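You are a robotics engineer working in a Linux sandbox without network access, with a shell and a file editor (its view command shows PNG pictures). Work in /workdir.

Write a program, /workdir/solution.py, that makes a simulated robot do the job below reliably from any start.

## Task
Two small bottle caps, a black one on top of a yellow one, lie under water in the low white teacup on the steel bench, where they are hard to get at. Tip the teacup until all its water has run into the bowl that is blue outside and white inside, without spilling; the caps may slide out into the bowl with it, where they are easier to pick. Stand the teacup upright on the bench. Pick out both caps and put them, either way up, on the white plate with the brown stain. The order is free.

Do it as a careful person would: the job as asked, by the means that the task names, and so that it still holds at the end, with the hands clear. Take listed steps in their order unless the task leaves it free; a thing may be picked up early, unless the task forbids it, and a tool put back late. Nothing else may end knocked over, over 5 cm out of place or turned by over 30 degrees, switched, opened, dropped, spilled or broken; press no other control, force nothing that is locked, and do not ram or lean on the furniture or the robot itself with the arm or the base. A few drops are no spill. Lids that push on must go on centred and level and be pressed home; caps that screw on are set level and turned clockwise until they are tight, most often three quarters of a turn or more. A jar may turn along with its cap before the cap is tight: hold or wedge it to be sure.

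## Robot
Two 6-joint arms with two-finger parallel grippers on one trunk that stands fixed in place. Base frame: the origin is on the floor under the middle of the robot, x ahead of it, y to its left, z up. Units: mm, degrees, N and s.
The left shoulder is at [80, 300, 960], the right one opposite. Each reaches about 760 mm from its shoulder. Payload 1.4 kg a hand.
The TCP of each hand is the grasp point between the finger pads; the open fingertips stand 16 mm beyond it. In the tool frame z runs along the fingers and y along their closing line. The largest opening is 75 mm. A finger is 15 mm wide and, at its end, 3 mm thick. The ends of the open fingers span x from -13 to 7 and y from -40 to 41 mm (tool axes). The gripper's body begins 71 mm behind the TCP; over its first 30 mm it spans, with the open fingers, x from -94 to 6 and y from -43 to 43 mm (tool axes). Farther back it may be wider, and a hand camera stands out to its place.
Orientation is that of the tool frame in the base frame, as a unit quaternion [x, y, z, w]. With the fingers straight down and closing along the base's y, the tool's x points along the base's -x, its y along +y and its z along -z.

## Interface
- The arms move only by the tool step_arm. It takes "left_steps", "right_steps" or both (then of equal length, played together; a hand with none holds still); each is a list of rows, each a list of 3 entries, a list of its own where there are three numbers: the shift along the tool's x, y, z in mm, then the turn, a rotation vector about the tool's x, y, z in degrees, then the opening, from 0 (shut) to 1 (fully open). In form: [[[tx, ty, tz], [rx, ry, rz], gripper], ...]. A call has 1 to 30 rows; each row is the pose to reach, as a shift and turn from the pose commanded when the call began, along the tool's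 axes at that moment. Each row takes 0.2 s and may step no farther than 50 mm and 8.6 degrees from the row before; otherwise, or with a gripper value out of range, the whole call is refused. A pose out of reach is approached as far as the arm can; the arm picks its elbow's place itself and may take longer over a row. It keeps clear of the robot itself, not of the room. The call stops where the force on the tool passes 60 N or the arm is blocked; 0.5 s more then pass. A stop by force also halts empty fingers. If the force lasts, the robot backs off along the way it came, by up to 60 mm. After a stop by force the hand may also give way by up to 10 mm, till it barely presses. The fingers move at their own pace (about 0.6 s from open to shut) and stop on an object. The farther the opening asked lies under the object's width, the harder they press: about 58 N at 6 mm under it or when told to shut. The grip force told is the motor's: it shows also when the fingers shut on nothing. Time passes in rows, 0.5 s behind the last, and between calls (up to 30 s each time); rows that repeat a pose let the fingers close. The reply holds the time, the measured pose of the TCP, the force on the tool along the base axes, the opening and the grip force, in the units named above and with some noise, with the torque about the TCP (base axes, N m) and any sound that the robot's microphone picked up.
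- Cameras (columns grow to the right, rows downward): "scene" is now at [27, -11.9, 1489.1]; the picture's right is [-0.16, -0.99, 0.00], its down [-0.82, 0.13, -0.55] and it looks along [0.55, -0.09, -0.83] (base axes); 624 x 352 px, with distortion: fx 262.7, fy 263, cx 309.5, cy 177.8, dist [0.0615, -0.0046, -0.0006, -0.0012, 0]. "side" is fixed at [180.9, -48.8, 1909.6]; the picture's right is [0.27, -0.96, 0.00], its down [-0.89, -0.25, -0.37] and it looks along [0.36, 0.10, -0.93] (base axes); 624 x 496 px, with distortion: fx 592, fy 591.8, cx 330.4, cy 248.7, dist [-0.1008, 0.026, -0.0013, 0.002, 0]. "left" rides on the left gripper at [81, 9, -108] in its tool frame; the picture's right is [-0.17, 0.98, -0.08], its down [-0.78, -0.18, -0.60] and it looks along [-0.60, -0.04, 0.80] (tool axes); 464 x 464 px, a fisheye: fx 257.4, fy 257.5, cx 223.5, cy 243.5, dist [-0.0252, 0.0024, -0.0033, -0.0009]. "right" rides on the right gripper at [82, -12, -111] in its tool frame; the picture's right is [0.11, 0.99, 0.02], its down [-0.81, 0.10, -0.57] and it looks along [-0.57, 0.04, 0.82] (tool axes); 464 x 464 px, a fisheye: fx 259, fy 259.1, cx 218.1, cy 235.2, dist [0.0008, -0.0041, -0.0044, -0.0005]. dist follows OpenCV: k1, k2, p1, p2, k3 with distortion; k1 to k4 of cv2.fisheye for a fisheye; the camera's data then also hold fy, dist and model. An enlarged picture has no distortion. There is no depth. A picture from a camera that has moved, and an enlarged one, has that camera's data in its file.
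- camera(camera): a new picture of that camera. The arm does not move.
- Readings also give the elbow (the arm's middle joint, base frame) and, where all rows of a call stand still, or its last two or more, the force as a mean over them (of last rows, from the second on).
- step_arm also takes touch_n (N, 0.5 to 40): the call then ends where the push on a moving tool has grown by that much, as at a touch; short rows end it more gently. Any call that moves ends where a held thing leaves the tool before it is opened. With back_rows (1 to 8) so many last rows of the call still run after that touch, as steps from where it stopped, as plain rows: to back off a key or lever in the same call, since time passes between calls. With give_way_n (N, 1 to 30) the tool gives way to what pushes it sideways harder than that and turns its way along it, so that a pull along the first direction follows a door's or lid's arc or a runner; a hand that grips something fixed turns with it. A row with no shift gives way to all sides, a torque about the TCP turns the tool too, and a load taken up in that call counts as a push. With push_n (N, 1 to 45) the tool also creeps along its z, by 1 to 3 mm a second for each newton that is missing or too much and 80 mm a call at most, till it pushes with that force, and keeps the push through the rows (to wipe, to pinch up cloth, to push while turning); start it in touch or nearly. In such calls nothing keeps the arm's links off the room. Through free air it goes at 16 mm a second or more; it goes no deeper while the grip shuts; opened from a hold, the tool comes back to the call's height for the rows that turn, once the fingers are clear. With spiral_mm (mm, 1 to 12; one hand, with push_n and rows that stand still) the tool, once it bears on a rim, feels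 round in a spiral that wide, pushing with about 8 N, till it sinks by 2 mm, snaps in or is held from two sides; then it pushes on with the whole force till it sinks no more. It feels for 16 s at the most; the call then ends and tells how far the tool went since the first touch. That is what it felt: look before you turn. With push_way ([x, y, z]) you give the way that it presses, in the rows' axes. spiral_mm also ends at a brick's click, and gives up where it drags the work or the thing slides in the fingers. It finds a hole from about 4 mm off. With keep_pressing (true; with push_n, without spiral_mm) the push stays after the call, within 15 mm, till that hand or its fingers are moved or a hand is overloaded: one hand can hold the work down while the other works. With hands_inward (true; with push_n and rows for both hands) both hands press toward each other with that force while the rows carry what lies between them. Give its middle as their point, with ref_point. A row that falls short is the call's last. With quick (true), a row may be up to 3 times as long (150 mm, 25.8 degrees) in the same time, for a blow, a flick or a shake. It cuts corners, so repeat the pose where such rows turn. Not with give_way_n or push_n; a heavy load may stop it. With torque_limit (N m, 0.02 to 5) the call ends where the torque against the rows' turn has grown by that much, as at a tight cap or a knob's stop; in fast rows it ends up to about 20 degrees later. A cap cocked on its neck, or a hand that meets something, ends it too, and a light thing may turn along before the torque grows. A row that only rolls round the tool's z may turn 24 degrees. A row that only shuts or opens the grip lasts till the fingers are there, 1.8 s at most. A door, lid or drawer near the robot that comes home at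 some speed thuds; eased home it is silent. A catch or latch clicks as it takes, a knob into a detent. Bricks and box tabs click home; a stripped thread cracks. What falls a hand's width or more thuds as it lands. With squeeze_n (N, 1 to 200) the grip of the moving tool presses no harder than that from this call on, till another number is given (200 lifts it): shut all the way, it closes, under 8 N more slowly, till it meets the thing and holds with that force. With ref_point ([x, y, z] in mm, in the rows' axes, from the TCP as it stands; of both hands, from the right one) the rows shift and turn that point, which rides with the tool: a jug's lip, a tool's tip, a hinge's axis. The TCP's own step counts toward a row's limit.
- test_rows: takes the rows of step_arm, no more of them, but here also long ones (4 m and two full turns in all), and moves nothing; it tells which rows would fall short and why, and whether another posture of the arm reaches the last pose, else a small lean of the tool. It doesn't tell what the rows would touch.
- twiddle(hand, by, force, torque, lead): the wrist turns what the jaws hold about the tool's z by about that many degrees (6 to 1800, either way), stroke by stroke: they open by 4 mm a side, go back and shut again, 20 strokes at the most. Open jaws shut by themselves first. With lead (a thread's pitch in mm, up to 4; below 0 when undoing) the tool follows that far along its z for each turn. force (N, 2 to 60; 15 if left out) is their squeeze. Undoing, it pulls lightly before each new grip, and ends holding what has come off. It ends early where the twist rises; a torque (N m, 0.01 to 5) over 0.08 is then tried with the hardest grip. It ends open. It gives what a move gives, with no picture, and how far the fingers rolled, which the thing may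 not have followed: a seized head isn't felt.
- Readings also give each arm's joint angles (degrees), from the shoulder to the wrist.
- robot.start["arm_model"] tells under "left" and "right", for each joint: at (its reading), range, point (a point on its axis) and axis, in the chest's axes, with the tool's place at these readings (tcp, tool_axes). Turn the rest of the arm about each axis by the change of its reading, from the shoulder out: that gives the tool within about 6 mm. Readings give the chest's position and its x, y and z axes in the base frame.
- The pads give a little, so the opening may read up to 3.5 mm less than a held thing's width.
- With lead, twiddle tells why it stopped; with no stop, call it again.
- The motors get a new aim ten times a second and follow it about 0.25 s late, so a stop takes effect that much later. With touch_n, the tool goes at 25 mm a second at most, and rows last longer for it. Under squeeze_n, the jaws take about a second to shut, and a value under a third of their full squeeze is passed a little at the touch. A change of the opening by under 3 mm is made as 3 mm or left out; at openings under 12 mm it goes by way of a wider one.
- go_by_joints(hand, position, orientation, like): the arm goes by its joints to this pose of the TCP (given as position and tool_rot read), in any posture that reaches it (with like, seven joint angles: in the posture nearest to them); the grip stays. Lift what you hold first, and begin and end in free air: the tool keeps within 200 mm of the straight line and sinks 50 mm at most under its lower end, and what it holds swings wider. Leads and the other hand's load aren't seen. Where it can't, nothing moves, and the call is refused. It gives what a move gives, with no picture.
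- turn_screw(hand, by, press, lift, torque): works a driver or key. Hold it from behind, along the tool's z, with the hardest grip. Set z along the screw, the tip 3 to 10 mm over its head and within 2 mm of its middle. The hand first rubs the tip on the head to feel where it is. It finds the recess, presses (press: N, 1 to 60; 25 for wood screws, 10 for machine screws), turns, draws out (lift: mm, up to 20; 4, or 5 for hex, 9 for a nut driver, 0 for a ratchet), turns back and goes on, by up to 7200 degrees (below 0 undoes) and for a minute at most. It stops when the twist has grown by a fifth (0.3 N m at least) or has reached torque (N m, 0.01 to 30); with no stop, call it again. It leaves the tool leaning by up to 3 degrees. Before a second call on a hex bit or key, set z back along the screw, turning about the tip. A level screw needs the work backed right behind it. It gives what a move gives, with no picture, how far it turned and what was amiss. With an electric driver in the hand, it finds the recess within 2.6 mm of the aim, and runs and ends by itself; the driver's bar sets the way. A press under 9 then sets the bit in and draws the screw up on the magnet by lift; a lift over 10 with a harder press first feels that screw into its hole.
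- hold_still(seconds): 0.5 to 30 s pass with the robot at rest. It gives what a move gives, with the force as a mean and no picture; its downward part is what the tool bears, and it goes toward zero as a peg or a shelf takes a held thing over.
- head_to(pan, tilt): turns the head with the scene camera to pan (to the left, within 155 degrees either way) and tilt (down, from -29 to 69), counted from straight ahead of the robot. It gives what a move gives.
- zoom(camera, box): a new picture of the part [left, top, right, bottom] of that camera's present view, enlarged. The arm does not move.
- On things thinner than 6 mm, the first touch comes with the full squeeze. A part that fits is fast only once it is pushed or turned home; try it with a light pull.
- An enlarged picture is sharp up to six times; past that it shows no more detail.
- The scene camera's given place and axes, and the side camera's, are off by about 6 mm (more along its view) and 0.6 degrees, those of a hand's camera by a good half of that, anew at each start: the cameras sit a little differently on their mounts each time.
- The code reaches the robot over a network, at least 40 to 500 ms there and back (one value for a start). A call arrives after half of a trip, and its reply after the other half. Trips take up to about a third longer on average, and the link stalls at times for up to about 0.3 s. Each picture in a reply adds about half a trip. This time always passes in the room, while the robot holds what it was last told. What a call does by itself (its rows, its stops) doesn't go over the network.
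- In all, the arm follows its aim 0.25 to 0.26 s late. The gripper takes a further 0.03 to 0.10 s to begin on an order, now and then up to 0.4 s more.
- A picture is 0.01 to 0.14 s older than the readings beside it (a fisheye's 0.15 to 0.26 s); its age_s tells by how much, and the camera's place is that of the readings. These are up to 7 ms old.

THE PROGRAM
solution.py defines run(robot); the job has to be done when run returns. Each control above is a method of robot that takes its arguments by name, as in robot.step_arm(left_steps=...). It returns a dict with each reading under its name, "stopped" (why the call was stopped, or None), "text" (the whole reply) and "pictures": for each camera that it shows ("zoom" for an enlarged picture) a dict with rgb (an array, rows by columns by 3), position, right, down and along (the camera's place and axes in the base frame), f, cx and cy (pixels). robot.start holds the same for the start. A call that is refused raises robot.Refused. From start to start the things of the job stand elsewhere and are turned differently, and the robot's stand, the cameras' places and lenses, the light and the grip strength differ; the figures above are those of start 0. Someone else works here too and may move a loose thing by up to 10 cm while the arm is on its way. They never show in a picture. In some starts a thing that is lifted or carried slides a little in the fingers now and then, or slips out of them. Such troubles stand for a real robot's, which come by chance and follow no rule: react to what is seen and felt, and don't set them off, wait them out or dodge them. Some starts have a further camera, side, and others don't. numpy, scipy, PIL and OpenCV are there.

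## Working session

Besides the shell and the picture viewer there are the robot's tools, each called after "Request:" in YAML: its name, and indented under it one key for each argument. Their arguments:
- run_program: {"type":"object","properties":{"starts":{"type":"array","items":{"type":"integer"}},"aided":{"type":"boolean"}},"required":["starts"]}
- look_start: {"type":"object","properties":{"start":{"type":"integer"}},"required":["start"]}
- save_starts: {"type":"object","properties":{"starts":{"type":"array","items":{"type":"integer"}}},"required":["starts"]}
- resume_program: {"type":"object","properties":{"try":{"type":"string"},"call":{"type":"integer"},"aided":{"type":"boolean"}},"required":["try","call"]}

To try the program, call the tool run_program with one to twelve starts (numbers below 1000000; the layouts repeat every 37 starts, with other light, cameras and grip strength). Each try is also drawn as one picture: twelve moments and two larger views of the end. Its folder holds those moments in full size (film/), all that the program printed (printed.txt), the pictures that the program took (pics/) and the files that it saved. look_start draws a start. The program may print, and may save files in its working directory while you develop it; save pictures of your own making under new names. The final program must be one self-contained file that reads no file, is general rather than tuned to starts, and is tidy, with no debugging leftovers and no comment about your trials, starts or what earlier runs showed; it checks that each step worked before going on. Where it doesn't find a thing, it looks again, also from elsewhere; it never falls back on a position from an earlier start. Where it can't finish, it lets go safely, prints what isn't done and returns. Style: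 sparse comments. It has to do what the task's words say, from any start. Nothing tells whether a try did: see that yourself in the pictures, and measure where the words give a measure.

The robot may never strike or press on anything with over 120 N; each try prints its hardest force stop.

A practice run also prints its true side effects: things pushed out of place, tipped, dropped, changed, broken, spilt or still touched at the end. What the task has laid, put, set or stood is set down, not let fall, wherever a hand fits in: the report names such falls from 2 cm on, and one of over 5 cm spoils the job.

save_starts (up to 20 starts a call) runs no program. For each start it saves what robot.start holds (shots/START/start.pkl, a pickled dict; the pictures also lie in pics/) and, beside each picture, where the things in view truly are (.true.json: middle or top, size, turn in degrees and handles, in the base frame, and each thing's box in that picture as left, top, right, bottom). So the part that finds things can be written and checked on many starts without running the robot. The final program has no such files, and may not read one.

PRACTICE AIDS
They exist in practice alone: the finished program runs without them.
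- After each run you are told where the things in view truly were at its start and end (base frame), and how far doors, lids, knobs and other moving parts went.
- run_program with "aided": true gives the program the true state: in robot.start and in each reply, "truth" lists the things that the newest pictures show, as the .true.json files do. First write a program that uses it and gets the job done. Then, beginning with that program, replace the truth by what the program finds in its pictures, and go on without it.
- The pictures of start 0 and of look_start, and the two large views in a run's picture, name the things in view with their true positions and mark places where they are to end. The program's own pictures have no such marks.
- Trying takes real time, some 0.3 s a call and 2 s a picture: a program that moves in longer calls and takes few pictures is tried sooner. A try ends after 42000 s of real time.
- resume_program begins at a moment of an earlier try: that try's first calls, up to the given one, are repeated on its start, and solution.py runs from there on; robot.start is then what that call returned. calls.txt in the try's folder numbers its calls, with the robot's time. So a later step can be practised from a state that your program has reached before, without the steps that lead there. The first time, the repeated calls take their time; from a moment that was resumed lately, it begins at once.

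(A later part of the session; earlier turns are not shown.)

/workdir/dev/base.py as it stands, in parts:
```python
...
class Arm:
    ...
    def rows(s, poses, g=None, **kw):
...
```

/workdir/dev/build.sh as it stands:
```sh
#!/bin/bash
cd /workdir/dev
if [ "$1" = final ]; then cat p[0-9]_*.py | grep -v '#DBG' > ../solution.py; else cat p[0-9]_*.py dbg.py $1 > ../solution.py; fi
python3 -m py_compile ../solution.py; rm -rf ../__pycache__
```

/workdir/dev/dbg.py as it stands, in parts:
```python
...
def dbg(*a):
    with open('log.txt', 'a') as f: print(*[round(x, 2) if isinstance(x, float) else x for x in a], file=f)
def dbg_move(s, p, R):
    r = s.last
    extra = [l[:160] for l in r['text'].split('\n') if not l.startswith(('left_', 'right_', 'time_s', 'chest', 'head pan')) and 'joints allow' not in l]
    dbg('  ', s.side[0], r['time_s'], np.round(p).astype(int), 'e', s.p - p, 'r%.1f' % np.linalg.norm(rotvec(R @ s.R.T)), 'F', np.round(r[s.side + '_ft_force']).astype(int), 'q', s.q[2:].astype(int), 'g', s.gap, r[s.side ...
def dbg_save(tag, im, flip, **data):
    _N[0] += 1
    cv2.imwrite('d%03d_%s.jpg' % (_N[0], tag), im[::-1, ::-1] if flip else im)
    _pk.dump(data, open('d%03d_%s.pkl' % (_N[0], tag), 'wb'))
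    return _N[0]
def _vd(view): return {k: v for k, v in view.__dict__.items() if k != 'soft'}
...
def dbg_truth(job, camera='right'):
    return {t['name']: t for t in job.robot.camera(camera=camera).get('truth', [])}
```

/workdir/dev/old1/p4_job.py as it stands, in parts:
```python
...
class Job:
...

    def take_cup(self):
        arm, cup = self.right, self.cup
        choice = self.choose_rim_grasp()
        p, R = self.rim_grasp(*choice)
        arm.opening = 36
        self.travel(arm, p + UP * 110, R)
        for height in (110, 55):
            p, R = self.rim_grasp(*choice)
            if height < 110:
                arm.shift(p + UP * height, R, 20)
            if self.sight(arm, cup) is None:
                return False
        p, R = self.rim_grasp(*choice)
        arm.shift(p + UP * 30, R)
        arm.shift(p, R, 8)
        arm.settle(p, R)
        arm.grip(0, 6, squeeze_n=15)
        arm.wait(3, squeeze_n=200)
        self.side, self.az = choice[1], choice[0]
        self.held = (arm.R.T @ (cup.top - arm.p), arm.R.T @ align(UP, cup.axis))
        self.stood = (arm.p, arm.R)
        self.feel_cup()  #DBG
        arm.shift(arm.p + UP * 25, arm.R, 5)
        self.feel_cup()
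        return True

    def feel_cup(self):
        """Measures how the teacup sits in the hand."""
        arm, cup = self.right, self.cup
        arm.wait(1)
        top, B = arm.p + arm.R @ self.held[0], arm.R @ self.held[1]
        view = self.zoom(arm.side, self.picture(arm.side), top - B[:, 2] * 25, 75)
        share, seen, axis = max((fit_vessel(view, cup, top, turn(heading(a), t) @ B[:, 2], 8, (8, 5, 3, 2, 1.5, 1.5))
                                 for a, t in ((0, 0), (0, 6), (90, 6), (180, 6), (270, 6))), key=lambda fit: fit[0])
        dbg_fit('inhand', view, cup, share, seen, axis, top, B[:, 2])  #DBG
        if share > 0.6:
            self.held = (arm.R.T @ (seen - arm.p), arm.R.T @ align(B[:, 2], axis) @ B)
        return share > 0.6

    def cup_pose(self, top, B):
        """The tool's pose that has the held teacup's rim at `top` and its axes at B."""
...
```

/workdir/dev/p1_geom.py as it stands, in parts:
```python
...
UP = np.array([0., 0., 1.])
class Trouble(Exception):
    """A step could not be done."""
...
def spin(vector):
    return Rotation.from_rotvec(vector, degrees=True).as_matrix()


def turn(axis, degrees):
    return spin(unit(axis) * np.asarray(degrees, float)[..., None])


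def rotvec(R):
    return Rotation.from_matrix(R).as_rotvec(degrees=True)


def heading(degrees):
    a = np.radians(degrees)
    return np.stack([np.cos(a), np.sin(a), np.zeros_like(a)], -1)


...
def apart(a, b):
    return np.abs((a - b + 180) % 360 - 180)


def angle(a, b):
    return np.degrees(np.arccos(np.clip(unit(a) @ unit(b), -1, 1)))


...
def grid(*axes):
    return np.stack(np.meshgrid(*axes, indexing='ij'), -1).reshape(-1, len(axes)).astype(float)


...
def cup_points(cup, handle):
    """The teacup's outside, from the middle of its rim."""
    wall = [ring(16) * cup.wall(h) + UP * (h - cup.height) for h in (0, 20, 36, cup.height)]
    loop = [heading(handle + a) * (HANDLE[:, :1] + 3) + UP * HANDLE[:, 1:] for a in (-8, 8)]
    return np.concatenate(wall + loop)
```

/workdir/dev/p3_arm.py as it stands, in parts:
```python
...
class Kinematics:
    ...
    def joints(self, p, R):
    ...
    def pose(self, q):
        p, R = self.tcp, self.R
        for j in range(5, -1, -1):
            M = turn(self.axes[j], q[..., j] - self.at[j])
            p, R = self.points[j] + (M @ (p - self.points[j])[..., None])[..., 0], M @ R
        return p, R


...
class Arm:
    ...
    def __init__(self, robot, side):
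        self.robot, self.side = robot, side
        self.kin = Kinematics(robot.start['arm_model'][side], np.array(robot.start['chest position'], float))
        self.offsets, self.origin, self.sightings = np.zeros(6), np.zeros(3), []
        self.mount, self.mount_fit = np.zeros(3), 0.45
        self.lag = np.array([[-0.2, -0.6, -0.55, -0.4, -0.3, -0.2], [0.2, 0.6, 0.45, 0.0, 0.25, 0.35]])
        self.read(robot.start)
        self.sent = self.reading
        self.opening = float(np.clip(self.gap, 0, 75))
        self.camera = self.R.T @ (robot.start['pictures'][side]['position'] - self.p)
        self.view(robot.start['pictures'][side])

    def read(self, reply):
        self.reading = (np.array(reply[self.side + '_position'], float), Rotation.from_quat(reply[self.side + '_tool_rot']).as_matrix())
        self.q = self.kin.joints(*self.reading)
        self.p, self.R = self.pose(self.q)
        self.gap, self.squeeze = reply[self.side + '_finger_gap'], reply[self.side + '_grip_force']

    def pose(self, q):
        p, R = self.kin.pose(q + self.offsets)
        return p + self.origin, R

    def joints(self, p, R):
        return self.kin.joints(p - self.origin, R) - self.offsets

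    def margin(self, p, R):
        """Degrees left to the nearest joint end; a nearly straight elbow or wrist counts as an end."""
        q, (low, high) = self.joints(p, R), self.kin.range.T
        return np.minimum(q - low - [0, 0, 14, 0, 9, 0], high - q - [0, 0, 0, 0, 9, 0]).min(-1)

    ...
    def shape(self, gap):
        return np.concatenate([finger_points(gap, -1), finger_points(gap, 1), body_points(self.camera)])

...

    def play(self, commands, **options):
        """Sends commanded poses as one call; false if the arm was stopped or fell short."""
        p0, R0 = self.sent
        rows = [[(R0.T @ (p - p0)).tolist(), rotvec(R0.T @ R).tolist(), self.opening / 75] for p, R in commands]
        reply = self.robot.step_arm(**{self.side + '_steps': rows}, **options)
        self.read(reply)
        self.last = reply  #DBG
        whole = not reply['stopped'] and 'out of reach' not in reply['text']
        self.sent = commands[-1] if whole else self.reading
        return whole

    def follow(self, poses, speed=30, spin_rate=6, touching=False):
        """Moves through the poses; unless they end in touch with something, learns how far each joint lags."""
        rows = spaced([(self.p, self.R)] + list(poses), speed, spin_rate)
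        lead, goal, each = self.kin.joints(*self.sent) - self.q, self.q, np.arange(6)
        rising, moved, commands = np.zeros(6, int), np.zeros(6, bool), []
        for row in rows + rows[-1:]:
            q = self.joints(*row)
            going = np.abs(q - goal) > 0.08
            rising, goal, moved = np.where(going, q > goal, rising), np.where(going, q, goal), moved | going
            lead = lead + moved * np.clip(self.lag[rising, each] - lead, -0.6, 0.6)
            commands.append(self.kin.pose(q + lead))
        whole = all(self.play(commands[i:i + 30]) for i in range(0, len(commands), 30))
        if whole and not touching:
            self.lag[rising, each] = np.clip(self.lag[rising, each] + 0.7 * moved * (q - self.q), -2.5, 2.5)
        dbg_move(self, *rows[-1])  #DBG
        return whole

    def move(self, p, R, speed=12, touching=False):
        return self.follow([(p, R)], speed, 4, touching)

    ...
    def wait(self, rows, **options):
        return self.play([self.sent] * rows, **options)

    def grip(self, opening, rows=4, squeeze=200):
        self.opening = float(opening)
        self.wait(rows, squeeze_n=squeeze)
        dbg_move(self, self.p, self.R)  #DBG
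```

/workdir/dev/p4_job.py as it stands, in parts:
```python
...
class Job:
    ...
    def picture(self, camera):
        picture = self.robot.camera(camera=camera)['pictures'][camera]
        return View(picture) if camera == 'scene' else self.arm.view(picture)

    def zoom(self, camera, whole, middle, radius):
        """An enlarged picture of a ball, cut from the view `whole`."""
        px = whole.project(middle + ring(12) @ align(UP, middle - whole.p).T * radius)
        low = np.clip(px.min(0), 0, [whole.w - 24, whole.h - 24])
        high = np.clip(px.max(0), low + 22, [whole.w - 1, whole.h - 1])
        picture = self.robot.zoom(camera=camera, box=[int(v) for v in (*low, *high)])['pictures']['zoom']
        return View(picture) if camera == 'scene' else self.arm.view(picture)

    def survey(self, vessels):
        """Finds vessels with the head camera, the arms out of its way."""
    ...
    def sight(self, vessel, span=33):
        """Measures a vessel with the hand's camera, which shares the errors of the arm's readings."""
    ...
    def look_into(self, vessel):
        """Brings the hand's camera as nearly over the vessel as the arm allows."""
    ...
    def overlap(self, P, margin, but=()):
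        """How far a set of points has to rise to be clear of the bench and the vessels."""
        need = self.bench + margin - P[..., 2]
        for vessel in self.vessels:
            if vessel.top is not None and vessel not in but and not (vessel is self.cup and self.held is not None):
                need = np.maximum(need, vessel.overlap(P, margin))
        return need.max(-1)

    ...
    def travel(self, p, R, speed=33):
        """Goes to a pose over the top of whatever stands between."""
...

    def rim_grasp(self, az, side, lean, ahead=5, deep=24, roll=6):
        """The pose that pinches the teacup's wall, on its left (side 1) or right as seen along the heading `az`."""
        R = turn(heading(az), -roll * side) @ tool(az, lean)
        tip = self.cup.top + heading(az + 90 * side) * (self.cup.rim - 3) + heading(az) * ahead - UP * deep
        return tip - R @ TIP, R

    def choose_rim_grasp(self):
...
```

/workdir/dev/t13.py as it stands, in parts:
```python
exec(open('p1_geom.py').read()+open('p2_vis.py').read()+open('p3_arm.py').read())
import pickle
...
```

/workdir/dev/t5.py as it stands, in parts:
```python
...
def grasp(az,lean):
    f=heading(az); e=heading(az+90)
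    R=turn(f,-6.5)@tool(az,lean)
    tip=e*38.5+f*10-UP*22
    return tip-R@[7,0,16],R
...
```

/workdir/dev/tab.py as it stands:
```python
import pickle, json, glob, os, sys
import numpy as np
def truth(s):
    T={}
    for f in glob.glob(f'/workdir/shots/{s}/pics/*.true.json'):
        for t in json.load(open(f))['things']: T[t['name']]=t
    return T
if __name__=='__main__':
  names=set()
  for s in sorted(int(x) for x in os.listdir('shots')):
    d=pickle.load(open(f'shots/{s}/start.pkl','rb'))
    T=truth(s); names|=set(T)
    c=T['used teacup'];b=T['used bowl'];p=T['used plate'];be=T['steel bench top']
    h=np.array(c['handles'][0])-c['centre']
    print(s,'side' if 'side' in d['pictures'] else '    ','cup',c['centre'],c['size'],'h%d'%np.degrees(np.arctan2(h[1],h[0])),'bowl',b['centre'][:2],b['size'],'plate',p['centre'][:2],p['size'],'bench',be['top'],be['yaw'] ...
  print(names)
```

```bash
cd /workdir; head -36 runs/013_start0/log.txt | cut -c1-150; for s in 0 5 11; do echo S$s; grep TRUE runs/013_start$s/log.txt | cut -c6-120 | sed 's/\.0,/,/g' | awk 'NR%6!=5'; done
```

```text
mount right 0.81 [-3.4  0.4  6.8]
mount left 0.92 [ 7.2  2.4 -7.5]
   r 4.2 [ 232 -521 1040] e [-0.6 -0.4 -0.3] r0.5 F [ 3 -2  2] q [91 74 90  0] g 75.0 0.1 
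   l 8.0 [ 232  521 1040] e [0.8 0.1 2. ] r0.2 F [2 1 0] q [90 75 90  0] g 75.0 0.1 
1 spot plate 1.0 [471.1 263.4 879.9] d  tilt [0. 0.]
2 spot bowl 0.98 [ 540.5 -224.7  929.8] d  tilt [0. 0.]
3 spot teacup 0.97 [529.7 -42.2 925.8] d  tilt [0. 0.]
   r 16.0 [ 569 -209  992] e [ 1.6  0.9 -0.5] r0.3 F [1 0 2] q [28 74 90  1] g 75.0 0.1 
4 sight bowl 1.0 [ 540.5 -217.5  921.4] d [-1.7  7.9 -6.5] tilt [-0.7 -6.4]
   r 20.3 [ 408  197 1004] e [ 0.6  2.6 -1.9] r0.3 F [4 4 3] q [30 50 90  1] g 75.0 0.1 
5 sight plate 0.92 [455.6 272.7 888.3] d [-15.5   9.3   8.3] tilt [ 1.6 -5.3]
     cal [-0.1  0.5  0.3  0.8  2.4 -2.4  4.4  5.1  2.2] res [-0.8 -0.9 -0.4] [-0.3 -2. ]
   r 23.4 [531 -30 997] e [ 0.9  0.6 -1.5] r0.4 F [5 3 2] q [31 67 87  2] g 75.0 0.0 
6 sight teacup 0.98 [535.7 -45.6 916.1] d [ 2.6 -3.2 -5.8] tilt [ 0.7 -2.5]
     cal [ 0.4  0.4  0.3  1.5  4.2 -2.1  4.6 10.4  5.3] res [ 0.1 -1.2 -2.4] [ 0.5 -1. ]
   r 26.2 [507 -13 973] e [-1.  -1.3  0.5] r0.2 F [6 4 2] q [96  9 89 -2] g 32.3 0.1 
7 sight teacup 0.91 [532.4 -40.9 917. ] d [-0.8  2.6 -2.5] tilt [ 1.1 -1.3]
     cal [ 0.3  0.5  0.2  1.4  3.7 -3.6  2.9 10.1  6.7] res [ 0.2  0.7 -2.6] [ 0.5 -0.6]
   r 29.5 [507 -11 908] e [-0.2  1.1  5.9] r0.5 F [ 0 -1  2] q [103  -3  90   0] g 32.3 0.1 
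TRUE ---- 52 5 24 6 e [-0.2  1.1  5.9]
TRUE open [533.0, -52.0, 882.0] tilt 0 yaw -84.0 in tool [ 30.  -46.1  21.6] gap 32.3 0.1
   r 31.7 [508 -10 914] e [0. 0. 0.] r0.0 F [0 0 3] q [103  -3  90   0] g 5.4 58.2 
TRUE shut [531.0, -53.0, 883.0] tilt 2 yaw -87.0 in tool [ 30.8 -45.   18.5] gap 5.4 58.2
   r 33.5 [508 -10 936] e [ -8.8  -5.9 -19.1] r3.1 F [ 1  0 -4] q [102   1  90   0] g 5.4 58.2 
TRUE up [521.0, -59.0, 883.0] tilt 2 yaw -87.0 in tool [ 32.3 -44.2  21. ] gap 5.4 58.2
TRUE up [521.0, -59.0, 883.0] tilt 2 yaw -87.0 in tool [ 32.3 -44.2  21. ] gap 5.4 57.7
   r 38.3 [508 -10 912] e [-1.6 -1.   2.4] r0.4 F [-3  0  3] q [103  -3  90  -1] g 5.4 58.0 
   r 39.9 [507 -11 910] e [0. 0. 0.] r0.0 F [ 0 -1  2] q [104  -4  90  -1] g 30.4 0.0 
TRUE down [531.0, -52.0, 882.0] tilt 0 yaw -86.0 in tool [ 27.9 -44.5  18.3] gap 30.4 0.0
   r 42.9 [508 -10 999] e [2.8 1.1 8.3] r1.7 F [ 0 -1 -3] q [91 12 90 -1] g 30.4 0.1 
   r 44.5 [510  -9 969] e [-0.4 -1.3 -0.1] r0.2 F [ 0 -1  2] q [95  8 91 -2] g 30.4 0.0 
8 sight teacup 0.86 [532.  -41.5 918.4] d [-1.3  0.2 -0.8] tilt [ 0.7 -0.5]
     cal [ 0.3  0.6  0.1  1.3  3.5 -4.2  2.3  9.7  7.3] res [-0.6  0.6 -2.4] [ 0.5 -0.3]
   r 47.8 [509  -9 904] e [0.1 1.1 0.8] r0.2 F [0 0 2] q [103  -4  92  -1] g 30.4 0.0 
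TRUE ---- 52 9 28 8 e [0.1 1.1 0.8]
TRUE open [531.0, -52.0, 882.0] tilt 0 yaw -86.0 in tool [ 27.6 -45.2  13.4] gap 30.4 0.0
S0
---- 52 5 24 6 e [-0.2  1.1  5.9]
open [533, -52, 882.0] tilt 0 yaw -84.0 in tool [ 30.  -46.1  21.6] gap 32.3 0.1
shut [531, -53, 883.0] tilt 2 yaw -87.0 in tool [ 30.8 -45.   18.5] gap 5.4 58.2
up [521, -59, 883.0] tilt 2 yaw -87.0 in tool [ 32.3 -44.2  21. ] gap 5.4 58.2
down [531, -52, 882.0] tilt 0 yaw -86.0 in tool [ 27.9 -44.5  18.3] gap 30.4 0.0
---- 52 9 28 8 e [0.1 1.1 0.8]
open [531, -52, 882.0] tilt 0 yaw -86.0 in tool [ 27.6 -45.2  13.4] gap 30.4 0.0
shut [527, -52, 883.0] tilt 2 yaw -92.0 in tool [ 28.2 -42.5   9.7] gap 7.4 57.7
up [519, -57, 888.0] tilt 1 yaw -92.0 in tool [ 29.8 -41.4  11.2] gap 7.4 58.1
down [525, -51, 882.0] tilt 0 yaw -92.0 in tool [ 29.9 -40.7  11. ] gap 30.2 0.0
---- 44 3 28 8 e [-0.2 -0.1 -0. ]
open [525, -51, 882.0] tilt 0 yaw -92.0 in tool [ 23.6 -42.5  19.7] gap 30.2 0.0
shut [520, -54, 884.0] tilt 5 yaw -99.0 in tool [ 24.4 -42.6  14. ] gap 5.4 58.5
up [511, -59, 892.0] tilt 3 yaw -99.0 in tool [ 25.4 -42.1  14.6] gap 5.4 58.1
down [519, -55, 882.0] tilt 0 yaw -99.0 in tool [ 26.  -43.4  13.7] gap 30.4 0.0
---- 52 1 20 4 e [-1.7  0.1 -2.2]
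open [519, -55, 882.0] tilt 0 yaw -99.0 in tool [ 26.2 -41.6  20. ] gap 30.4 0.0
shut [516, -57, 883.0] tilt 6 yaw -109.0 in tool [ 32.5 -39.8  15.1] gap 5.4 57.6
up [506, -61, 887.0] tilt 5 yaw -109.0 in tool [ 35.8 -38.   16.7] gap 5.3 58.2
down [519, -51, 882.0] tilt 0 yaw -109.0 in tool [ 25.8 -36.8  18.6] gap 30.2 0.1
S5
---- 52 5 24 6 e [-1.9 -1.7 -5.5]
open [467, -50, 877.0] tilt 0 yaw -94.0 in tool [ 21.1 -53.7   5.8] gap 32.1 0.0
shut [460, -52, 878.0] tilt 5 yaw -108.0 in tool [ 26.8 -50.2  -0.7] gap 7.3 55.2
up [448, -61, 878.0] tilt 2 yaw -108.0 in tool [ 29.2 -49.7   0.3] gap 7.2 55.5
down [463, -48, 877.0] tilt 0 yaw -106.0 in tool [ 24.3 -48.4   2.1] gap 30.2 0.0
---- 52 9 28 8 e [-0.   0.5  0.6]
open [463, -48, 877.0] tilt 0 yaw -106.0 in tool [ 29.1 -50.8   0.5] gap 33.1 0.1
shut [460, -48, 878.0] tilt 2 yaw -110.0 in tool [ 29.8 -48.4  -3. ] gap 7.5 54.8
up [452, -53, 885.0] tilt 1 yaw -110.0 in tool [ 32.  -47.7  -1.9] gap 7.5 55.1
down [461, -47, 877.0] tilt 0 yaw -110.0 in tool [ 30.3 -47.7  -1.4] gap 29.5 0.1
---- 44 3 28 8 e [ 0.   0.7 -0.8]
open [461, -47, 877.0] tilt 0 yaw -110.0 in tool [ 26.2 -49.2   6.6] gap 32.5 0.0
shut [457, -48, 878.0] tilt 2 yaw -116.0 in tool [ 28.6 -47.    2.9] gap 5.6 55.1
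up [449, -54, 887.0] tilt 1 yaw -116.0 in tool [ 30.9 -46.6   4.4] gap 5.6 55.7
down [457, -47, 877.0] tilt 0 yaw -116.0 in tool [ 29.1 -45.3   4.6] gap 29.6 0.0
---- 52 1 20 4 e [-0.  -0.7 -1.1]
open [457, -47, 877.0] tilt 0 yaw -116.0 in tool [ 27.2 -45.3   7.2] gap 32.6 0.1
shut [454, -50, 878.0] tilt 5 yaw -126.0 in tool [ 29.5 -45.4   2.4] gap 5.6 55.3
up [444, -56, 884.0] tilt 2 yaw -126.0 in tool [ 32.3 -44.8   3.9] gap 5.6 54.6
down [458, -51, 877.0] tilt 0 yaw -120.0 in tool [ 30.  -49.2   5.4] gap 29.6 0.1
S11
---- 52 5 24 6 e [1.5 2.3 5.8]
open [503, -181, 885.0] tilt 0 yaw -90.0 in tool [ 26.1 -58.2  16.6] gap 32.4 0.1
shut [503, -182, 886.0] tilt 0 yaw -90.0 in tool [ 24.2 -59.1  15.3] gap 5.3 58.1
up [490, -186, 888.0] tilt 4 yaw -90.0 in tool [ 27.1 -57.4  16.5] gap 5.3 57.7
down [503, -181, 885.0] tilt 0 yaw -90.0 in tool [ 24.6 -57.9  16.8] gap 30.3 0.1
---- 52 9 28 8 e [-0.4  0.2  2.1]
open [503, -181, 885.0] tilt 0 yaw -90.0 in tool [ 22.5 -57.7  11.7] gap 30.3 0.0
shut [506, -180, 887.0] tilt 4 yaw -90.0 in tool [ 21.2 -57.8  13. ] gap 6.0 57.8
up [499, -182, 895.0] tilt 3 yaw -88.0 in tool [ 21.6 -56.5  14.3] gap 5.5 58.0
down [510, -180, 885.0] tilt 0 yaw -81.0 in tool [ 21.3 -58.3  17.5] gap 29.5 0.0
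---- 44 3 28 8 e [ 0.8 -0.4  0.1]
open [510, -180, 885.0] tilt 0 yaw -81.0 in tool [ 15.5 -57.3  19.5] gap 32.5 0.0
shut [506, -180, 887.0] tilt 2 yaw -85.0 in tool [ 16.5 -56.1  14.7] gap 5.5 57.6
up [497, -183, 895.0] tilt 2 yaw -85.0 in tool [ 18.2 -55.   16. ] gap 5.5 57.7
down [507, -181, 885.0] tilt 0 yaw -85.0 in tool [ 17.5 -57.5  17.1] gap 30.6 0.0
---- 52 1 20 4 e [-0.3 -0.1 -2.2]
open [507, -181, 885.0] tilt 0 yaw -85.0 in tool [ 15.2 -56.7  19.7] gap 30.6 0.1
shut [506, -182, 887.0] tilt 6 yaw -94.0 in tool [ 20.9 -55.4  16.3] gap 5.7 58.1
up [498, -182, 893.0] tilt 7 yaw -92.0 in tool [ 22.8 -54.   19.5] gap 5.3 57.9
down [512, -176, 885.0] tilt 0 yaw -89.0 in tool [ 20.  -53.1  24. ] gap 30.3 0.1
```

```bash
cd /workdir/dev; python3 - <<'E'
s=open('p3_arm.py').read()
s=s.replace('''        self.read(robot.start)
        self.sent = self.reading''','''        self.load = None
        self.read(robot.start)
        self.sent = self.reading''')
s=s.replace('''    def play(self, commands''','''    def sag(self, q):
        """What each joint needs in addition to bear the teacup, whose middle is at `load` in the tool's axes."""
        if self.load is None:
            return 0
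        p, R = self.kin.pose(q + np.eye(7, 6))
        z = (p + R @ self.load)[:, 2]
        return (z[:6] - z[6]) * [0, 0.06, 0.06, 0.3, 0.3, 0.3]

    def play(self, commands''')
s=s.replace("self.kin.joints(*self.sent) - self.q, self.q, np.arange(6)","self.kin.joints(*self.sent) - self.q - self.sag(self.q), self.q, np.arange(6)")
s=s.replace("commands.append(self.kin.pose(q + lead))","commands.append(self.kin.pose(q + lead + self.sag(q)))")
s=s.replace("        dbg_move(self, *rows[-1])  #DBG","        dbg_move(self, *rows[-1])  #DBG\n        dbg_joints(self, rising, moved, touching)  #DBG")
open('p3_arm.py','w').write(s)
s=open('p4_job.py').read()
s=s.replace("lean, ahead=5, deep=24, roll=6):","lean):").replace("-roll * side","-7 * side").replace("heading(az) * ahead - UP * deep","heading(az) * 8 - UP * 26")
s+='''    def take_cup(self):
        """Pinches the teacup's wall and lifts it a little; false if it isn't where it was or doesn't hold."""
        arm, cup = self.arm, self.cup
        self.grasp = self.choose_rim_grasp()
        arm.opening = 32
        for height in (80, 42):
            p, R = self.rim_grasp(*self.grasp)
            self.travel(p + UP * height, R) if height > 50 else arm.move(p + UP * height, R, 9)
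            if not self.sight(cup):
                return False
        p, R = self.rim_grasp(*self.grasp)
        arm.follow([(p + UP * 32, R), (p, R)], 7)
        if np.linalg.norm(arm.p - p) > 3:
            arm.move(p, R, 3)
        arm.grip(0, 5)
        gap = arm.gap
        self.held = (arm.R.T @ (cup.top - arm.p), arm.R.T)
        arm.load = self.held[0] - arm.R[2] * 35
        arm.move(arm.p + UP * 20, arm.R, 3)
        return True

    def cup_pose(self, top, B):
        """The tool's pose that has the held teacup's rim at `top` and its axes at B."""
        R = B @ self.held[1].T
        return top - R @ self.held[0], R

    def pour_poses(self, lip, toward, tilts):
        """Poses with the rim's point at azimuth `lip` low over the bowl, facing the headings `toward`, at these tilts."""
        B = turn(UP, toward - lip) @ turn(heading(lip + 90), tilts)
        top = self.bowl.top - heading(toward) * 10 - B @ heading(lip) * self.cup.rim
        p, R = self.cup_pose(top, B)
        points = np.concatenate([top[:, None] + cup_points(self.cup, self.handle) @ B.transpose(0, 2, 1),
                                 p[:, None] + self.arm.shape(6) @ R.transpose(0, 2, 1)], 1)
        rise = np.maximum(self.overlap(points, 20), 0)
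        return p + UP * rise[:, None], R, rise

    def plan_pour(self):
        """Chooses the point of the rim to pour over, and its heading at each tilt."""
        tilts, turns = np.arange(0, 131, 5.0), np.arange(-270, 271, 6.0)
        cells = grid(tilts, turns[:60])
        ends = grid(np.arange(len(turns)), np.arange(-15, 16)).astype(int)
        ends = ends[(ends.sum(1) >= 0) & (ends.sum(1) < len(turns))]
        best = (np.inf,)
        for lip in self.grasp[0] - self.grasp[1] * np.arange(25, 96, 7):
            p, R, rise = self.pour_poses(lip, cells[:, 1], cells[:, 0])
            free, rise = self.arm.margin(p, R).reshape(len(tilts), 60), rise.reshape(len(tilts), 60)
            for n in range(21, len(tilts) + 1):
                way = ends[:, :1] + ends[:, 1:] * np.linspace(0, 1, n)
                cell = (np.arange(n), np.rint(way).astype(int) % 60)
                least = free[cell].min(1)
                cost = (-2 * tilts[n - 1] + 0.7 * rise[cell][:, -1] + 0.3 * rise[cell][:, 8:].mean(1) + 0.5 * np.abs(ends[:, 1])
                        - np.minimum(least, 8) + 0.4 * max(0, 50 - apart(lip, self.handle)) + np.where(least > 3, 0, np.inf))
                k = cost.argmin()
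                if cost[k] < best[0]:
                    best = (cost[k], lip, turns[0] + 6 * way[k], tilts[:n])
        if len(best) == 1:
            raise Trouble('the teacup cannot be tipped over the bowl')
        dbg('plan', self.grasp, best[1], best[2][[0, -1]], best[3][-1])  #DBG
        return best[1:]

    def carry_cup(self, p, R):
        """Takes the upright teacup to a pose, turning it about the vertical only."""
        arm = self.arm
        load = np.concatenate([arm.shape(6), self.held[0] + cup_points(self.cup, self.handle) @ self.held[1].T])
        s = np.linspace(0, 1, 16)[:, None]
        turned = spin(rotvec(R @ arm.R.T) * s) @ arm.R
        line = arm.p + (p - arm.p) * s
        line[:, 2] = (line[:, 2] + self.overlap(line[:, None] + load @ turned.transpose(0, 2, 1), 25)).max()
        return arm.follow(list(zip(line, turned)) + [(p, R)], 14, 5)

    def stand_cup(self):
        arm = self.arm
        p, R = self.cup_pose(self.cup.top, np.eye(3))
        self.carry_cup(p + UP * 25, R)
        arm.move(p + UP * 9, R, 5)
        arm.load = None
        arm.move(p, R, 2, touching=True)
        arm.grip(26, 5)
        self.held = None
        arm.move(arm.p + UP * 60, R, 10)
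'''
open('p4_job.py','w').write(s)
s=open('dbg.py').read()
s+='''def dbg_joints(s, rising, moved, touching):
    if s.side == 'right' and not touching:
        lev = np.zeros(6)
        if s.load is not None:
            p, R = s.kin.pose(s.q + np.eye(7, 6)); z = (p + R @ s.load)[:, 2]; lev = z[:6] - z[6]
        with open('joints.txt', 'a') as f: print(*np.round(np.r_[(2 * rising - 1) * moved, s.kin.joints(*s.sent) - s.q, lev, s.q], 2), file=f)
'''
open('dbg.py','w').write(s)
E
cat > exp.py <<'E'
def run(robot):
    job = Job(robot)
    job.survey([job.plate, job.bowl, job.cup])
    arm=job.arm; cup=job.cup; bowl=job.bowl
    T0=dbg_truth(job,'scene'); b0=np.array(T0['used bowl']['centre'])+UP*34
    def caps(T): return [(n[:3],np.array(t['centre'])-b0+UP*68,t['tilt']) for n,t in T.items() if n in('lid','drink bottle cap')]
    def state(tag):
        T=dbg_truth(job); c=T['used teacup']
        B=arm.R@job.held[1]; mid=arm.p+arm.R@job.held[0]+B@(heading(job.handle)*12-UP*31)
        dbg('TRUE',tag,'err',(c['centre']-b0)-(mid-bowl.top),'tilt',c['tilt'],round(angle(B[:,2],UP)),'gap',arm.gap,caps(T))
    def shot(tag,v,r):
        w=job.picture('right'); z=job.zoom('right',w,v.top-UP*(v.height-18),r); T=dbg_truth(job)
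        dbg('CAPS',tag,caps(T))
        dbg_save(tag,z.rgb[...,::-1],True,view=_vd(z),whole=_vd(w),top=v.top,truth=T,b0=b0,p=arm.p,R=arm.R)
    for v in (job.plate,job.bowl,job.cup):
        job.look_into(v); job.sight(v)
        shot('before_'+v.name,v,60)
    job.take_cup(); state('up')
    lip,toward,tilts=job.plan_pour()
    p,R,_=job.pour_poses(lip,toward,tilts)
    job.carry_cup(p[0]+UP*10,R[0]); state('over')
    job.sight(bowl)
    p,R,rise=job.pour_poses(lip,toward,tilts)
    way=list(zip(p,R))
    for i in range(0,len(way),5):
        arm.follow(way[i:i+5],8,2.5); state('rise %d'%rise[i:i+5][-1])
    arm.wait(12); state('end')
    arm.follow([(a+UP*8,b) for a,b in way[::-1]],18,6)
    job.stand_cup()
    job.look_into(cup); job.sight(cup); shot('after_cup',cup,60)
    job.look_into(bowl); job.sight(bowl); shot('after_bowl',bowl,55)
    arm.wait(20); shot('after_bowl2',bowl,55)
E
./build.sh exp.py; cd ..; python3 - <<'E'
import sys; sys.path.insert(0,'dev')
from tab import *
for s in range(37):
    T=truth(s); h=np.array([60,-300])
    print(s,*[int(np.linalg.norm(np.array(T[n]['centre'][:2])-h)) for n in('used teacup','used bowl','used plate')],end=' | ')
E
```

```text
0 534 486 700 | 1 541 525 698 | 2 473 431 587 | 3 534 514 737 | 4 505 600 570 | 5 477 322 643 | 6 563 649 651 | 7 511 563 599 | 8 449 427 655 | 9 492 581 663 | 10 456 355 611 | 11 458 423 586 | 12 466 340 652 | 13 464 544 589 | 14 468 481 614 | 15 483 491 694 | 16 529 513 637 | 17 552 536 613 | 18 531 531 646 | 19 468 521 664 | 20 505 468 701 | 21 451 327 601 | 22 488 485 512 | 23 545 533 695 | 24 494 533 627 | 25 466 340 698 | 26 502 484 544 | 27 464 431 587 | 28 520 562 697 | 29 552 455 712 | 30 446 450 685 | 31 470 495 658 | 32 536 497 708 | 33 500 451 630 | 34 588 579 742 | 35 523 497 687 |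 36 469 535 547 | 
```

Request:
run_program:
  starts: [0,3,4,6,21,34]
  aided: true

```text
start 0: the program ran to its end; ended at 101 s after 74 calls; force stops 0; side effects: none; picture: runs/014_start0/film.png
truly, at the start (base frame, mm): used teacup middle [533.0, -52.0, 882.0], turned -84.0 degrees; used bowl middle [540.0, -223.0, 885.0], turned 98.0 degrees; steel bench top top [694.0, 401.0, 851.0], turned -84.0 degrees; drink bottle cap middle [531.0, -40.0, 877.0], turned -84.0 degrees; used plate middle [471.0, 267.0, 861.0], turned -48.0 degrees; steel bench drawer middle [526.0, 382.0, 709.0], slid to 0.0 (shut 0.0, open 605.0); used paper cup middle [599.0, 400.0, 880.0], turned -110.0 degrees; used teaspoon middle [472.0, 684.0, 858.0], turned -89.0 degrees; used fork middle [394.0, 730.0, 862.0], turned -84.0 degrees
truly, at the end (base frame, mm): used teacup middle [537.0, -45.0, 882.0], turned -88.0 degrees; used bowl middle [540.0, -223.0, 885.0], turned 98.0 degrees; steel bench top top [694.0, 401.0, 851.0], turned -84.0 degrees; drink bottle cap middle [535.0, -205.0, 866.0], turned -36.0 degrees; used plate middle [471.0, 267.0, 861.0], turned -48.0 degrees; lid middle [546.0, -239.0, 866.0], turned -156.0 degrees; used fork middle [394.0, 730.0, 862.0], turned -84.0 degrees; used teaspoon middle [472.0, 684.0, 858.0], turned -89.0 degrees; dish rack middle [904.0, -166.0, 916.0], turned -79.0 degrees; used paper cup middle [599.0, 400.0, 880.0], turned -110.0 degrees; bread crumb middle [584.0, 691.0, 854.0], turned 70.0 degrees; water bottle middle [640.0, 661.0, 958.0], turned 115.0 degrees
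truly, parts that move: steel bench drawer slides from 0 (shut) to 605 (open) mm: 0 at the start, 0 to 0 on the way, 0 at the end

start 3: the program ran to its end; ended at 130 s after 71 calls; force stops 0; side effects: none; picture: runs/014_start3/film.png
truly, at the start (base frame, mm): used teacup middle [560.0, -111.0, 876.0], turned -84.0 degrees; used bowl middle [568.0, -384.0, 879.0], turned 28.0 degrees; steel bench top top [722.0, 341.0, 845.0], turned -84.0 degrees; drink bottle cap middle [558.0, -99.0, 871.0], turned -84.0 degrees; used plate middle [610.0, 191.0, 855.0], turned -9.0 degrees; steel bench drawer middle [554.0, 323.0, 704.0], slid to 0.0 (shut 0.0, open 605.0); used paper cup middle [624.0, 425.0, 874.0], turned -89.0 degrees; used fork middle [424.0, 670.0, 856.0], turned -84.0 degrees; used teaspoon middle [518.0, 690.0, 852.0], turned -107.0 degrees; bread crumb middle [569.0, 688.0, 849.0], turned -48.0 degrees
truly, at the end (base frame, mm): used teacup middle [556.0, -116.0, 876.0], turned -95.0 degrees; used bowl middle [568.0, -384.0, 879.0], turned 28.0 degrees; steel bench top top [722.0, 341.0, 845.0], turned -84.0 degrees; drink bottle cap middle [567.0, -365.0, 860.0], turned 178.0 degrees; used plate middle [610.0, 191.0, 855.0], turned -9.0 degrees; lid middle [567.0, -396.0, 860.0], turned -144.0 degrees; used fork middle [424.0, 670.0, 856.0], turned -84.0 degrees; used teaspoon middle [518.0, 690.0, 852.0], turned -107.0 degrees; dish brush middle [352.0, 864.0, 865.0], turned -84.0 degrees; bread crumb middle [569.0, 688.0, 849.0], turned -48.0 degrees; used paper cup middle [624.0, 425.0, 874.0], turned -89.0 degrees; dish rack middle [957.0, -207.0, 912.0], turned -84.0 degrees
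truly, parts that move: steel bench drawer slides from 0 (shut) to 605 (open) mm: 0 at the start, 0 to 0 on the way, 0 at the end

start 4: the program ran to its end; ended at 127 s after 71 calls; force stops 0; side effects: none; picture: runs/014_start4/film.png
truly, at the start (base frame, mm): used teacup middle [540.0, -140.0, 888.0], turned -87.0 degrees; used bowl middle [656.0, -373.0, 891.0], turned -124.0 degrees; steel bench top top [730.0, 301.0, 857.0], turned -87.0 degrees; drink bottle cap middle [539.0, -128.0, 883.0], turned -87.0 degrees; used plate middle [474.0, 93.0, 867.0], turned 53.0 degrees; steel bench drawer middle [561.0, 293.0, 715.0], slid to 0.0 (shut 0.0, open 605.0); used paper cup middle [681.0, 308.0, 886.0], turned -33.0 degrees; used fork middle [452.0, 648.0, 868.0], turned -87.0 degrees; used teaspoon middle [522.0, 652.0, 864.0], turned -87.0 degrees; bread crumb middle [637.0, 607.0, 860.0], turned -31.0 degrees; bread crumb middle [617.0, 645.0, 860.0], turned 21.0 degrees; water bottle middle [717.0, 549.0, 964.0], turned -115.0 degrees; bread crumb middle [629.0, 679.0, 860.0], turned -52.0 degrees
truly, at the end (base frame, mm): used teacup middle [542.0, -148.0, 888.0], turned -89.0 degrees; used bowl middle [656.0, -373.0, 891.0], turned -124.0 degrees; steel bench top top [730.0, 301.0, 857.0], turned -87.0 degrees; drink bottle cap middle [542.0, -135.0, 883.0], turned -89.0 degrees; used plate middle [474.0, 93.0, 867.0], turned 53.0 degrees; used fork middle [452.0, 648.0, 868.0], turned -87.0 degrees; used teaspoon middle [522.0, 652.0, 864.0], turned -87.0 degrees; dish brush middle [393.0, 846.0, 877.0], turned -87.0 degrees; dish rack middle [960.0, -277.0, 916.0], turned -91.0 degrees; bread crumb middle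 [617.0, 645.0, 860.0], turned 21.0 degrees
truly, parts that move: steel bench drawer slides from 0 (shut) to 605 (open) mm: 0 at the start, 0 to 0 on the way, 0 at the end; dryer start button slides from 0 (shut) to 4 (open) mm: -0 at the start, -0 to -0 on the way, -0 at the end

start 6: the program ran to its end; ended at 100 s after 74 calls; force stops 0; side effects: none; picture: runs/014_start6/film.png
truly, at the start (base frame, mm): used teacup middle [574.0, -70.0, 877.0], turned -85.0 degrees; used bowl middle [705.0, -223.0, 880.0], turned -159.0 degrees; steel bench top top [744.0, 380.0, 846.0], turned -85.0 degrees; drink bottle cap middle [573.0, -58.0, 872.0], turned -85.0 degrees; used plate middle [569.0, 107.0, 856.0], turned 0.0 degrees; steel bench drawer middle [575.0, 364.0, 704.0], slid to 0.0 (shut 0.0, open 605.0); used paper cup middle [706.0, 366.0, 875.0], turned -119.0 degrees; used fork middle [451.0, 714.0, 857.0], turned -85.0 degrees; used teaspoon middle [520.0, 720.0, 853.0], turned -85.0 degrees; water bottle middle [726.0, 602.0, 952.0], turned 18.0 degrees
truly, at the end (base frame, mm): used teacup middle [583.0, -66.0, 877.0], turned -79.0 degrees; used bowl middle [705.0, -223.0, 880.0], turned -159.0 degrees; steel bench top top [744.0, 380.0, 846.0], turned -85.0 degrees; drink bottle cap middle [695.0, -238.0, 860.0], turned 66.0 degrees; used plate middle [569.0, 107.0, 856.0], turned 0.0 degrees; lid middle [695.0, -238.0, 876.0], turned -85.0 degrees; used fork middle [451.0, 714.0, 857.0], turned -85.0 degrees; dish rack middle [984.0, -181.0, 912.0], turned -81.0 degrees; used teaspoon middle [520.0, 720.0, 853.0], turned -85.0 degrees
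truly, parts that move: steel bench drawer slides from 0 (shut) to 605 (open) mm: 0 at the start, 0 to 0 on the way, 0 at the end

start 21: the program ran to its end; ended at 96 s after 73 calls; force stops 0; side effects: none; picture: runs/014_start21/film.png
truly, at the start (base frame, mm): used teacup middle [481.0, -138.0, 881.0], turned -97.0 degrees; used bowl middle [387.0, -301.0, 884.0], turned -86.0 degrees; steel bench top top [741.0, 267.0, 850.0], turned -97.0 degrees; drink bottle cap middle [483.0, -126.0, 876.0], turned -97.0 degrees; used plate middle [535.0, 69.0, 860.0], turned -97.0 degrees; used paper cup middle [655.0, 372.0, 879.0], turned -93.0 degrees; steel bench drawer middle [572.0, 287.0, 709.0], slid to 0.0 (shut 0.0, open 605.0); used fork middle [523.0, 655.0, 861.0], turned -97.0 degrees
truly, at the end (base frame, mm): used teacup middle [478.0, -136.0, 881.0], turned -101.0 degrees; used bowl middle [387.0, -301.0, 884.0], turned -86.0 degrees; steel bench top top [741.0, 267.0, 850.0], turned -97.0 degrees; drink bottle cap middle [384.0, -320.0, 866.0], turned 174.0 degrees; used plate middle [535.0, 69.0, 860.0], turned -97.0 degrees; lid middle [374.0, -291.0, 865.0], turned -105.0 degrees; used fork middle [523.0, 655.0, 861.0], turned -97.0 degrees; dish rack middle [800.0, -320.0, 909.0], turned -56.0 degrees; used teaspoon middle [617.0, 621.0, 857.0], turned -117.0 degrees; dish brush middle [497.0, 859.0, 870.0], turned -97.0 degrees
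truly, parts that move: steel bench drawer slides from 0 (shut) to 605 (open) mm: 0 at the start, 0 to 0 on the way, 0 at the end

start 34: the program ran to its end; ended at 120 s after 71 calls; force stops 0; side effects: none; picture: runs/014_start34/film.png
truly, at the start (base frame, mm): used teacup middle [599.0, -63.0, 888.0], turned -86.0 degrees; used bowl middle [639.0, -287.0, 891.0], turned -39.0 degrees; steel bench top top [781.0, 381.0, 857.0], turned -86.0 degrees; drink bottle cap middle [598.0, -51.0, 883.0], turned -86.0 degrees; used plate middle [592.0, 218.0, 867.0], turned -32.0 degrees; steel bench drawer middle [612.0, 371.0, 716.0], slid to 0.0 (shut 0.0, open 605.0); used paper cup middle [713.0, 492.0, 887.0], turned -52.0 degrees; used teaspoon middle [580.0, 696.0, 864.0], turned -63.0 degrees
truly, at the end (base frame, mm): used teacup middle [599.0, -63.0, 888.0], turned -86.0 degrees; used bowl middle [639.0, -287.0, 891.0], turned -39.0 degrees; steel bench top top [781.0, 381.0, 857.0], turned -86.0 degrees; drink bottle cap middle [598.0, -51.0, 883.0], turned -86.0 degrees; used plate middle [592.0, 218.0, 867.0], turned -32.0 degrees; used fork middle [465.0, 733.0, 868.0], turned -105.0 degrees; dish rack middle [992.0, -176.0, 925.0], turned -86.0 degrees; used teaspoon middle [580.0, 696.0, 864.0], turned -63.0 degrees
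truly, parts that move: steel bench drawer slides from 0 (shut) to 605 (open) mm: 0 at the start, 0 to 0 on the way, 0 at the end
```

```bash
cd /workdir; for s in 4 34; do echo S$s; sed -n '16,44p' runs/014_start$s/log.txt | grep -v CAPS | cut -c1-170; done
```

```text
S4
   r 34.2 [ 540 -114  992] e [-2.5  2.3  4.1] r0.5 F [1 0 2] q [28 73 92 -1] g 75.0 0.1 
8 sight teacup 0.95 [ 524.8 -122.4  927.5] d [-1.3 -0.   1.2] tilt [ 0.3 -0.2]
     cal [-0.3 -0.4  0.1  1.9 -3.1  2.1 -3.7  0.8  2. ] res [-0.8  0.   0.6] [ 0.2 -0.1]
   r 39.8 [506 -87 994] e [-0.1 -1.5 -7. ] r1.1 F [5 3 1] q [98 12 98 -6] g 32.5 0.1 
10 sight teacup 0.97 [ 529.9 -121.7  924. ] d [ 4.6  0.7 -2.9] tilt [0.2 1.3]
     cal [-0.2 -0.5  0.3  1.6 -2.5  3.4 -5.   0.5  2.9] res [ 1.9  0.7 -1.8] [0.3 0.6]
   r 43.4 [508 -86 953] e [-2.  -1.5 -0.1] r0.4 F [0 0 2] q [104   4  98  -7] g 32.5 0.1 
11 sight teacup 0.65 [545.7 -96.7 945.6] d [17.7 25.  21.1] tilt [2.8 0.7]
     cal [-0.2 -1.2  1.7  0.5 -2.3  3.8 -6.3 -0.5  1.6] res [15.6 22.8 16.7] [2.6 0.4]
   r 48.2 [522 -64 930] e [-0.3  0.6 -0.6] r0.3 F [0 0 3] q [99  1 99 -7] g 32.5 0.1 
   r 50.3 [522 -64 928] e [0. 0. 0.] r0.0 F [ 0 -1  2] q [99  1 99 -7] g 0.0 36.4 
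   r 53.2 [522 -64 948] e [5.7 2.1 6.5] r1.8 F [ 0  0 -3] q [96  4 99 -7] g 0.0 37.1 
TRUE up err [-21.9 -21.2 -48.2] tilt 0 2 gap 0.0 [('dri', array([-117.,  245.,   26.]), 0)]
plan (np.float64(25.898307206674637), np.float64(1.0), np.float64(52.0)) -41.1 [-90. -90.] 120.0
   r 60.2 [ 656 -273 1004] e [-0.1 -2.6  5.2] r0.4 F [-9 -1 -3] q [ 39  43 121  11] g 0.0 37.3 
TRUE over err [-106.9  191.8 -103.1] tilt 0 0 gap 0.0 [('dri', array([-117.,  245.,   26.]), 0)]
12 sight bowl 0.96 [ 642.5 -369.6  928.9] d [ 0.6 -6.2  1.7] tilt [1.3 1.9]
     cal [ 0.2 -1.4  1.7  0.8 -1.1  5.6 -4.9  0.2  0.7] res [ 0.8 -3.8 -2.3] [0.5 1.5]
   r 65.0 [ 655 -276 1010] e [ 0.4  0.2 -3.8] r0.7 F [-9 -1 -4] q [ 37  47 102  20] g 0.0 36.7 
TRUE rise 66 err [-107.3  180.8  -82.1] tilt 0 19 gap 0.0 [('dri', array([-117.,  245.,   26.]), 0)]
   r 69.4 [ 655 -289 1027] e [ 4.6  0.5 -2.5] r0.7 F [-11   1  -4] q [28 51 77 32] g 0.0 36.8 
TRUE rise 50 err [-111.8  176.2  -86.7] tilt 0 46 gap 0.0 [('dri', array([-117.,  245.,   26.]), 0)]
   r 73.5 [ 655 -315 1029] e [-2.7  1.1  5.8] r0.4 F [-3  2  1] q [39 42 54 45] g 0.0 36.4 
TRUE rise 28 err [-104.6  181.3  -92.4] tilt 0 70 gap 0.0 [('dri', array([-117.,  245.,   26.]), 0)]
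   r 77.8 [ 655 -349 1032] e [-0.8 -0.4  3.3] r0.2 F [ 1 -1  1] q [47 23 33 65] g 0.0 36.6 
TRUE rise 20 err [-106.4  195.5  -97.1] tilt 0 95 gap 0.0 [('dri', array([-117.,  245.,   26.]), 0)]
   r 82.1 [ 655 -384 1021] e [-0.8  0.5 -0.1] r0.3 F [-1  1  2] q [ 62 -31  21 112] g 0.0 37.0 
TRUE rise 14 err [-106.1  212.4  -96. ] tilt 0 120 gap 0.0 [('dri', array([-117.,  245.,   26.]), 0)]
S34
6 sight bowl 0.98 [ 640.2 -283.1  922.1] d [-0.3 -0.6 -3.1] tilt [0.7 0.7]
     cal [ 0.5  0.  -0.1 -0.6 -0.1 -1.1 -0.5  1.5 -1.2] res [-0.  -0.2 -1.7] [0.6 0.4]
   r 33.3 [ 545  -58 1035] e [-1.5 -0.8  1.5] r0.3 F [3 2 2] q [26 70 90  2] g 75.0 0.0 
8 sight teacup 0.97 [597.4 -46.8 919.1] d [-0.3  0.1 -0.2] tilt [-0.2 -0.3]
     cal [ 0.5  0.1 -0.1 -0.5 -0.  -1.2 -0.3  1.6 -0.9] res [-0.2  0.  -0.1] [-0.1 -0.2]
   r 38.4 [575 -13 986] e [3.8 1.4 2.8] r0.6 F [ 2  0 -1] q [67 23 94 -4] g 32.3 0.0 
10 sight teacup 0.97 [596.9 -44.5 919.9] d [-0.5  2.3  0.7] tilt [ 0.1 -0.9]
     cal [ 0.4  0.   0.1 -0.5 -0.5 -1.9  0.   1.4 -0.8] res [0.1 1.1 0.5] [ 0.  -0.5]
   r 42.1 [576 -12 949] e [ -6.   -4.1 -21.1] r2.5 F [-5 -4 -1] q [77 15 95 -3] g 32.3 0.0 
11 sight teacup 0.7 [603.9 -66.6 958.5] d [  6.2 -20.8  38.6] tilt [-6.7  0.4]
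     cal [ 0.6  0.1  0.2 -0.6  0.3 -1.  -0.4  2.6 -0.3] res [  4.2 -18.2  37.7] [-6.5  0.4]
   r 47.4 [580 -31 944] e [ 0.8 -1.  -2.4] r0.5 F [0 2 2] q [78 13 92 -5] g 32.3 0.1 
   r 49.6 [580 -32 941] e [0. 0. 0.] r0.0 F [-1  0  1] q [78 14 92 -5] g 0.0 43.1 
   r 52.5 [580 -32 961] e [ 4.8  3.6 19.1] r2.0 F [-1  0 -3] q [72 19 92 -5] g 0.0 42.7 
TRUE up err [ -7.5  14.4 -78.4] tilt 0 2 gap 0.0 [('dri', array([-41., 236.,  26.]), 0)]
plan (np.float64(30.214949544600078), np.float64(1.0), np.float64(52.0)) -36.79 [-84. -84.] 115.0
   r 57.7 [ 645 -193 1000] e [0.5 0.3 9.5] r1.0 F [-6 -1 -2] q [ 42  45 119  18] g 0.0 43.0 
TRUE over err [ -27.1  180.9 -107.3] tilt 0 1 gap 0.0 [('dri', array([-41., 236.,  26.]), 0)]
12 sight bowl 1.0 [ 639.2 -280.3  923.9] d [-1.3  2.4  0.3] tilt [0.1 1.1]
     cal [ 0.6  0.1  0.2 -0.7  0.1 -1.  -0.3  1.8 -0.1] res [-0.9  1.5 -1.3] [0.1 0.9]
   r 62.6 [ 644 -191 1002] e [-1.1 -0.4  3.5] r0.4 F [ 0  1 -2] q [ 42  47 102  29] g 0.0 42.4 
TRUE rise 65 err [-24.3 173.2 -88.9] tilt 0 20 gap 0.0 [('dri', array([-41., 236.,  26.]), 0)]
   r 66.8 [ 645 -203 1019] e [2.1 0.5 8.5] r1.0 F [-4  0 -3] q [40 48 78 41] g 0.0 43.4 
TRUE rise 50 err [-27.8 168.7 -97.6] tilt 0 45 gap 0.0 [('dri', array([-41., 236.,  26.]), 0)]
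   r 71.0 [ 648 -228 1022] e [-1.1 -0.1 -3.5] r0.6 F [-9  1 -1] q [51 37 53 53] g 0.0 43.0 
TRUE rise 29 err [-24.1 174.4 -84.1] tilt 0 70 gap 0.0 [('dri', array([-41., 236.,  26.]), 0)]
   r 75.0 [ 651 -261 1024] e [-1.9  0.5  1.9] r0.1 F [0 0 2] q [60 16 33 74] g 0.0 42.6 
```

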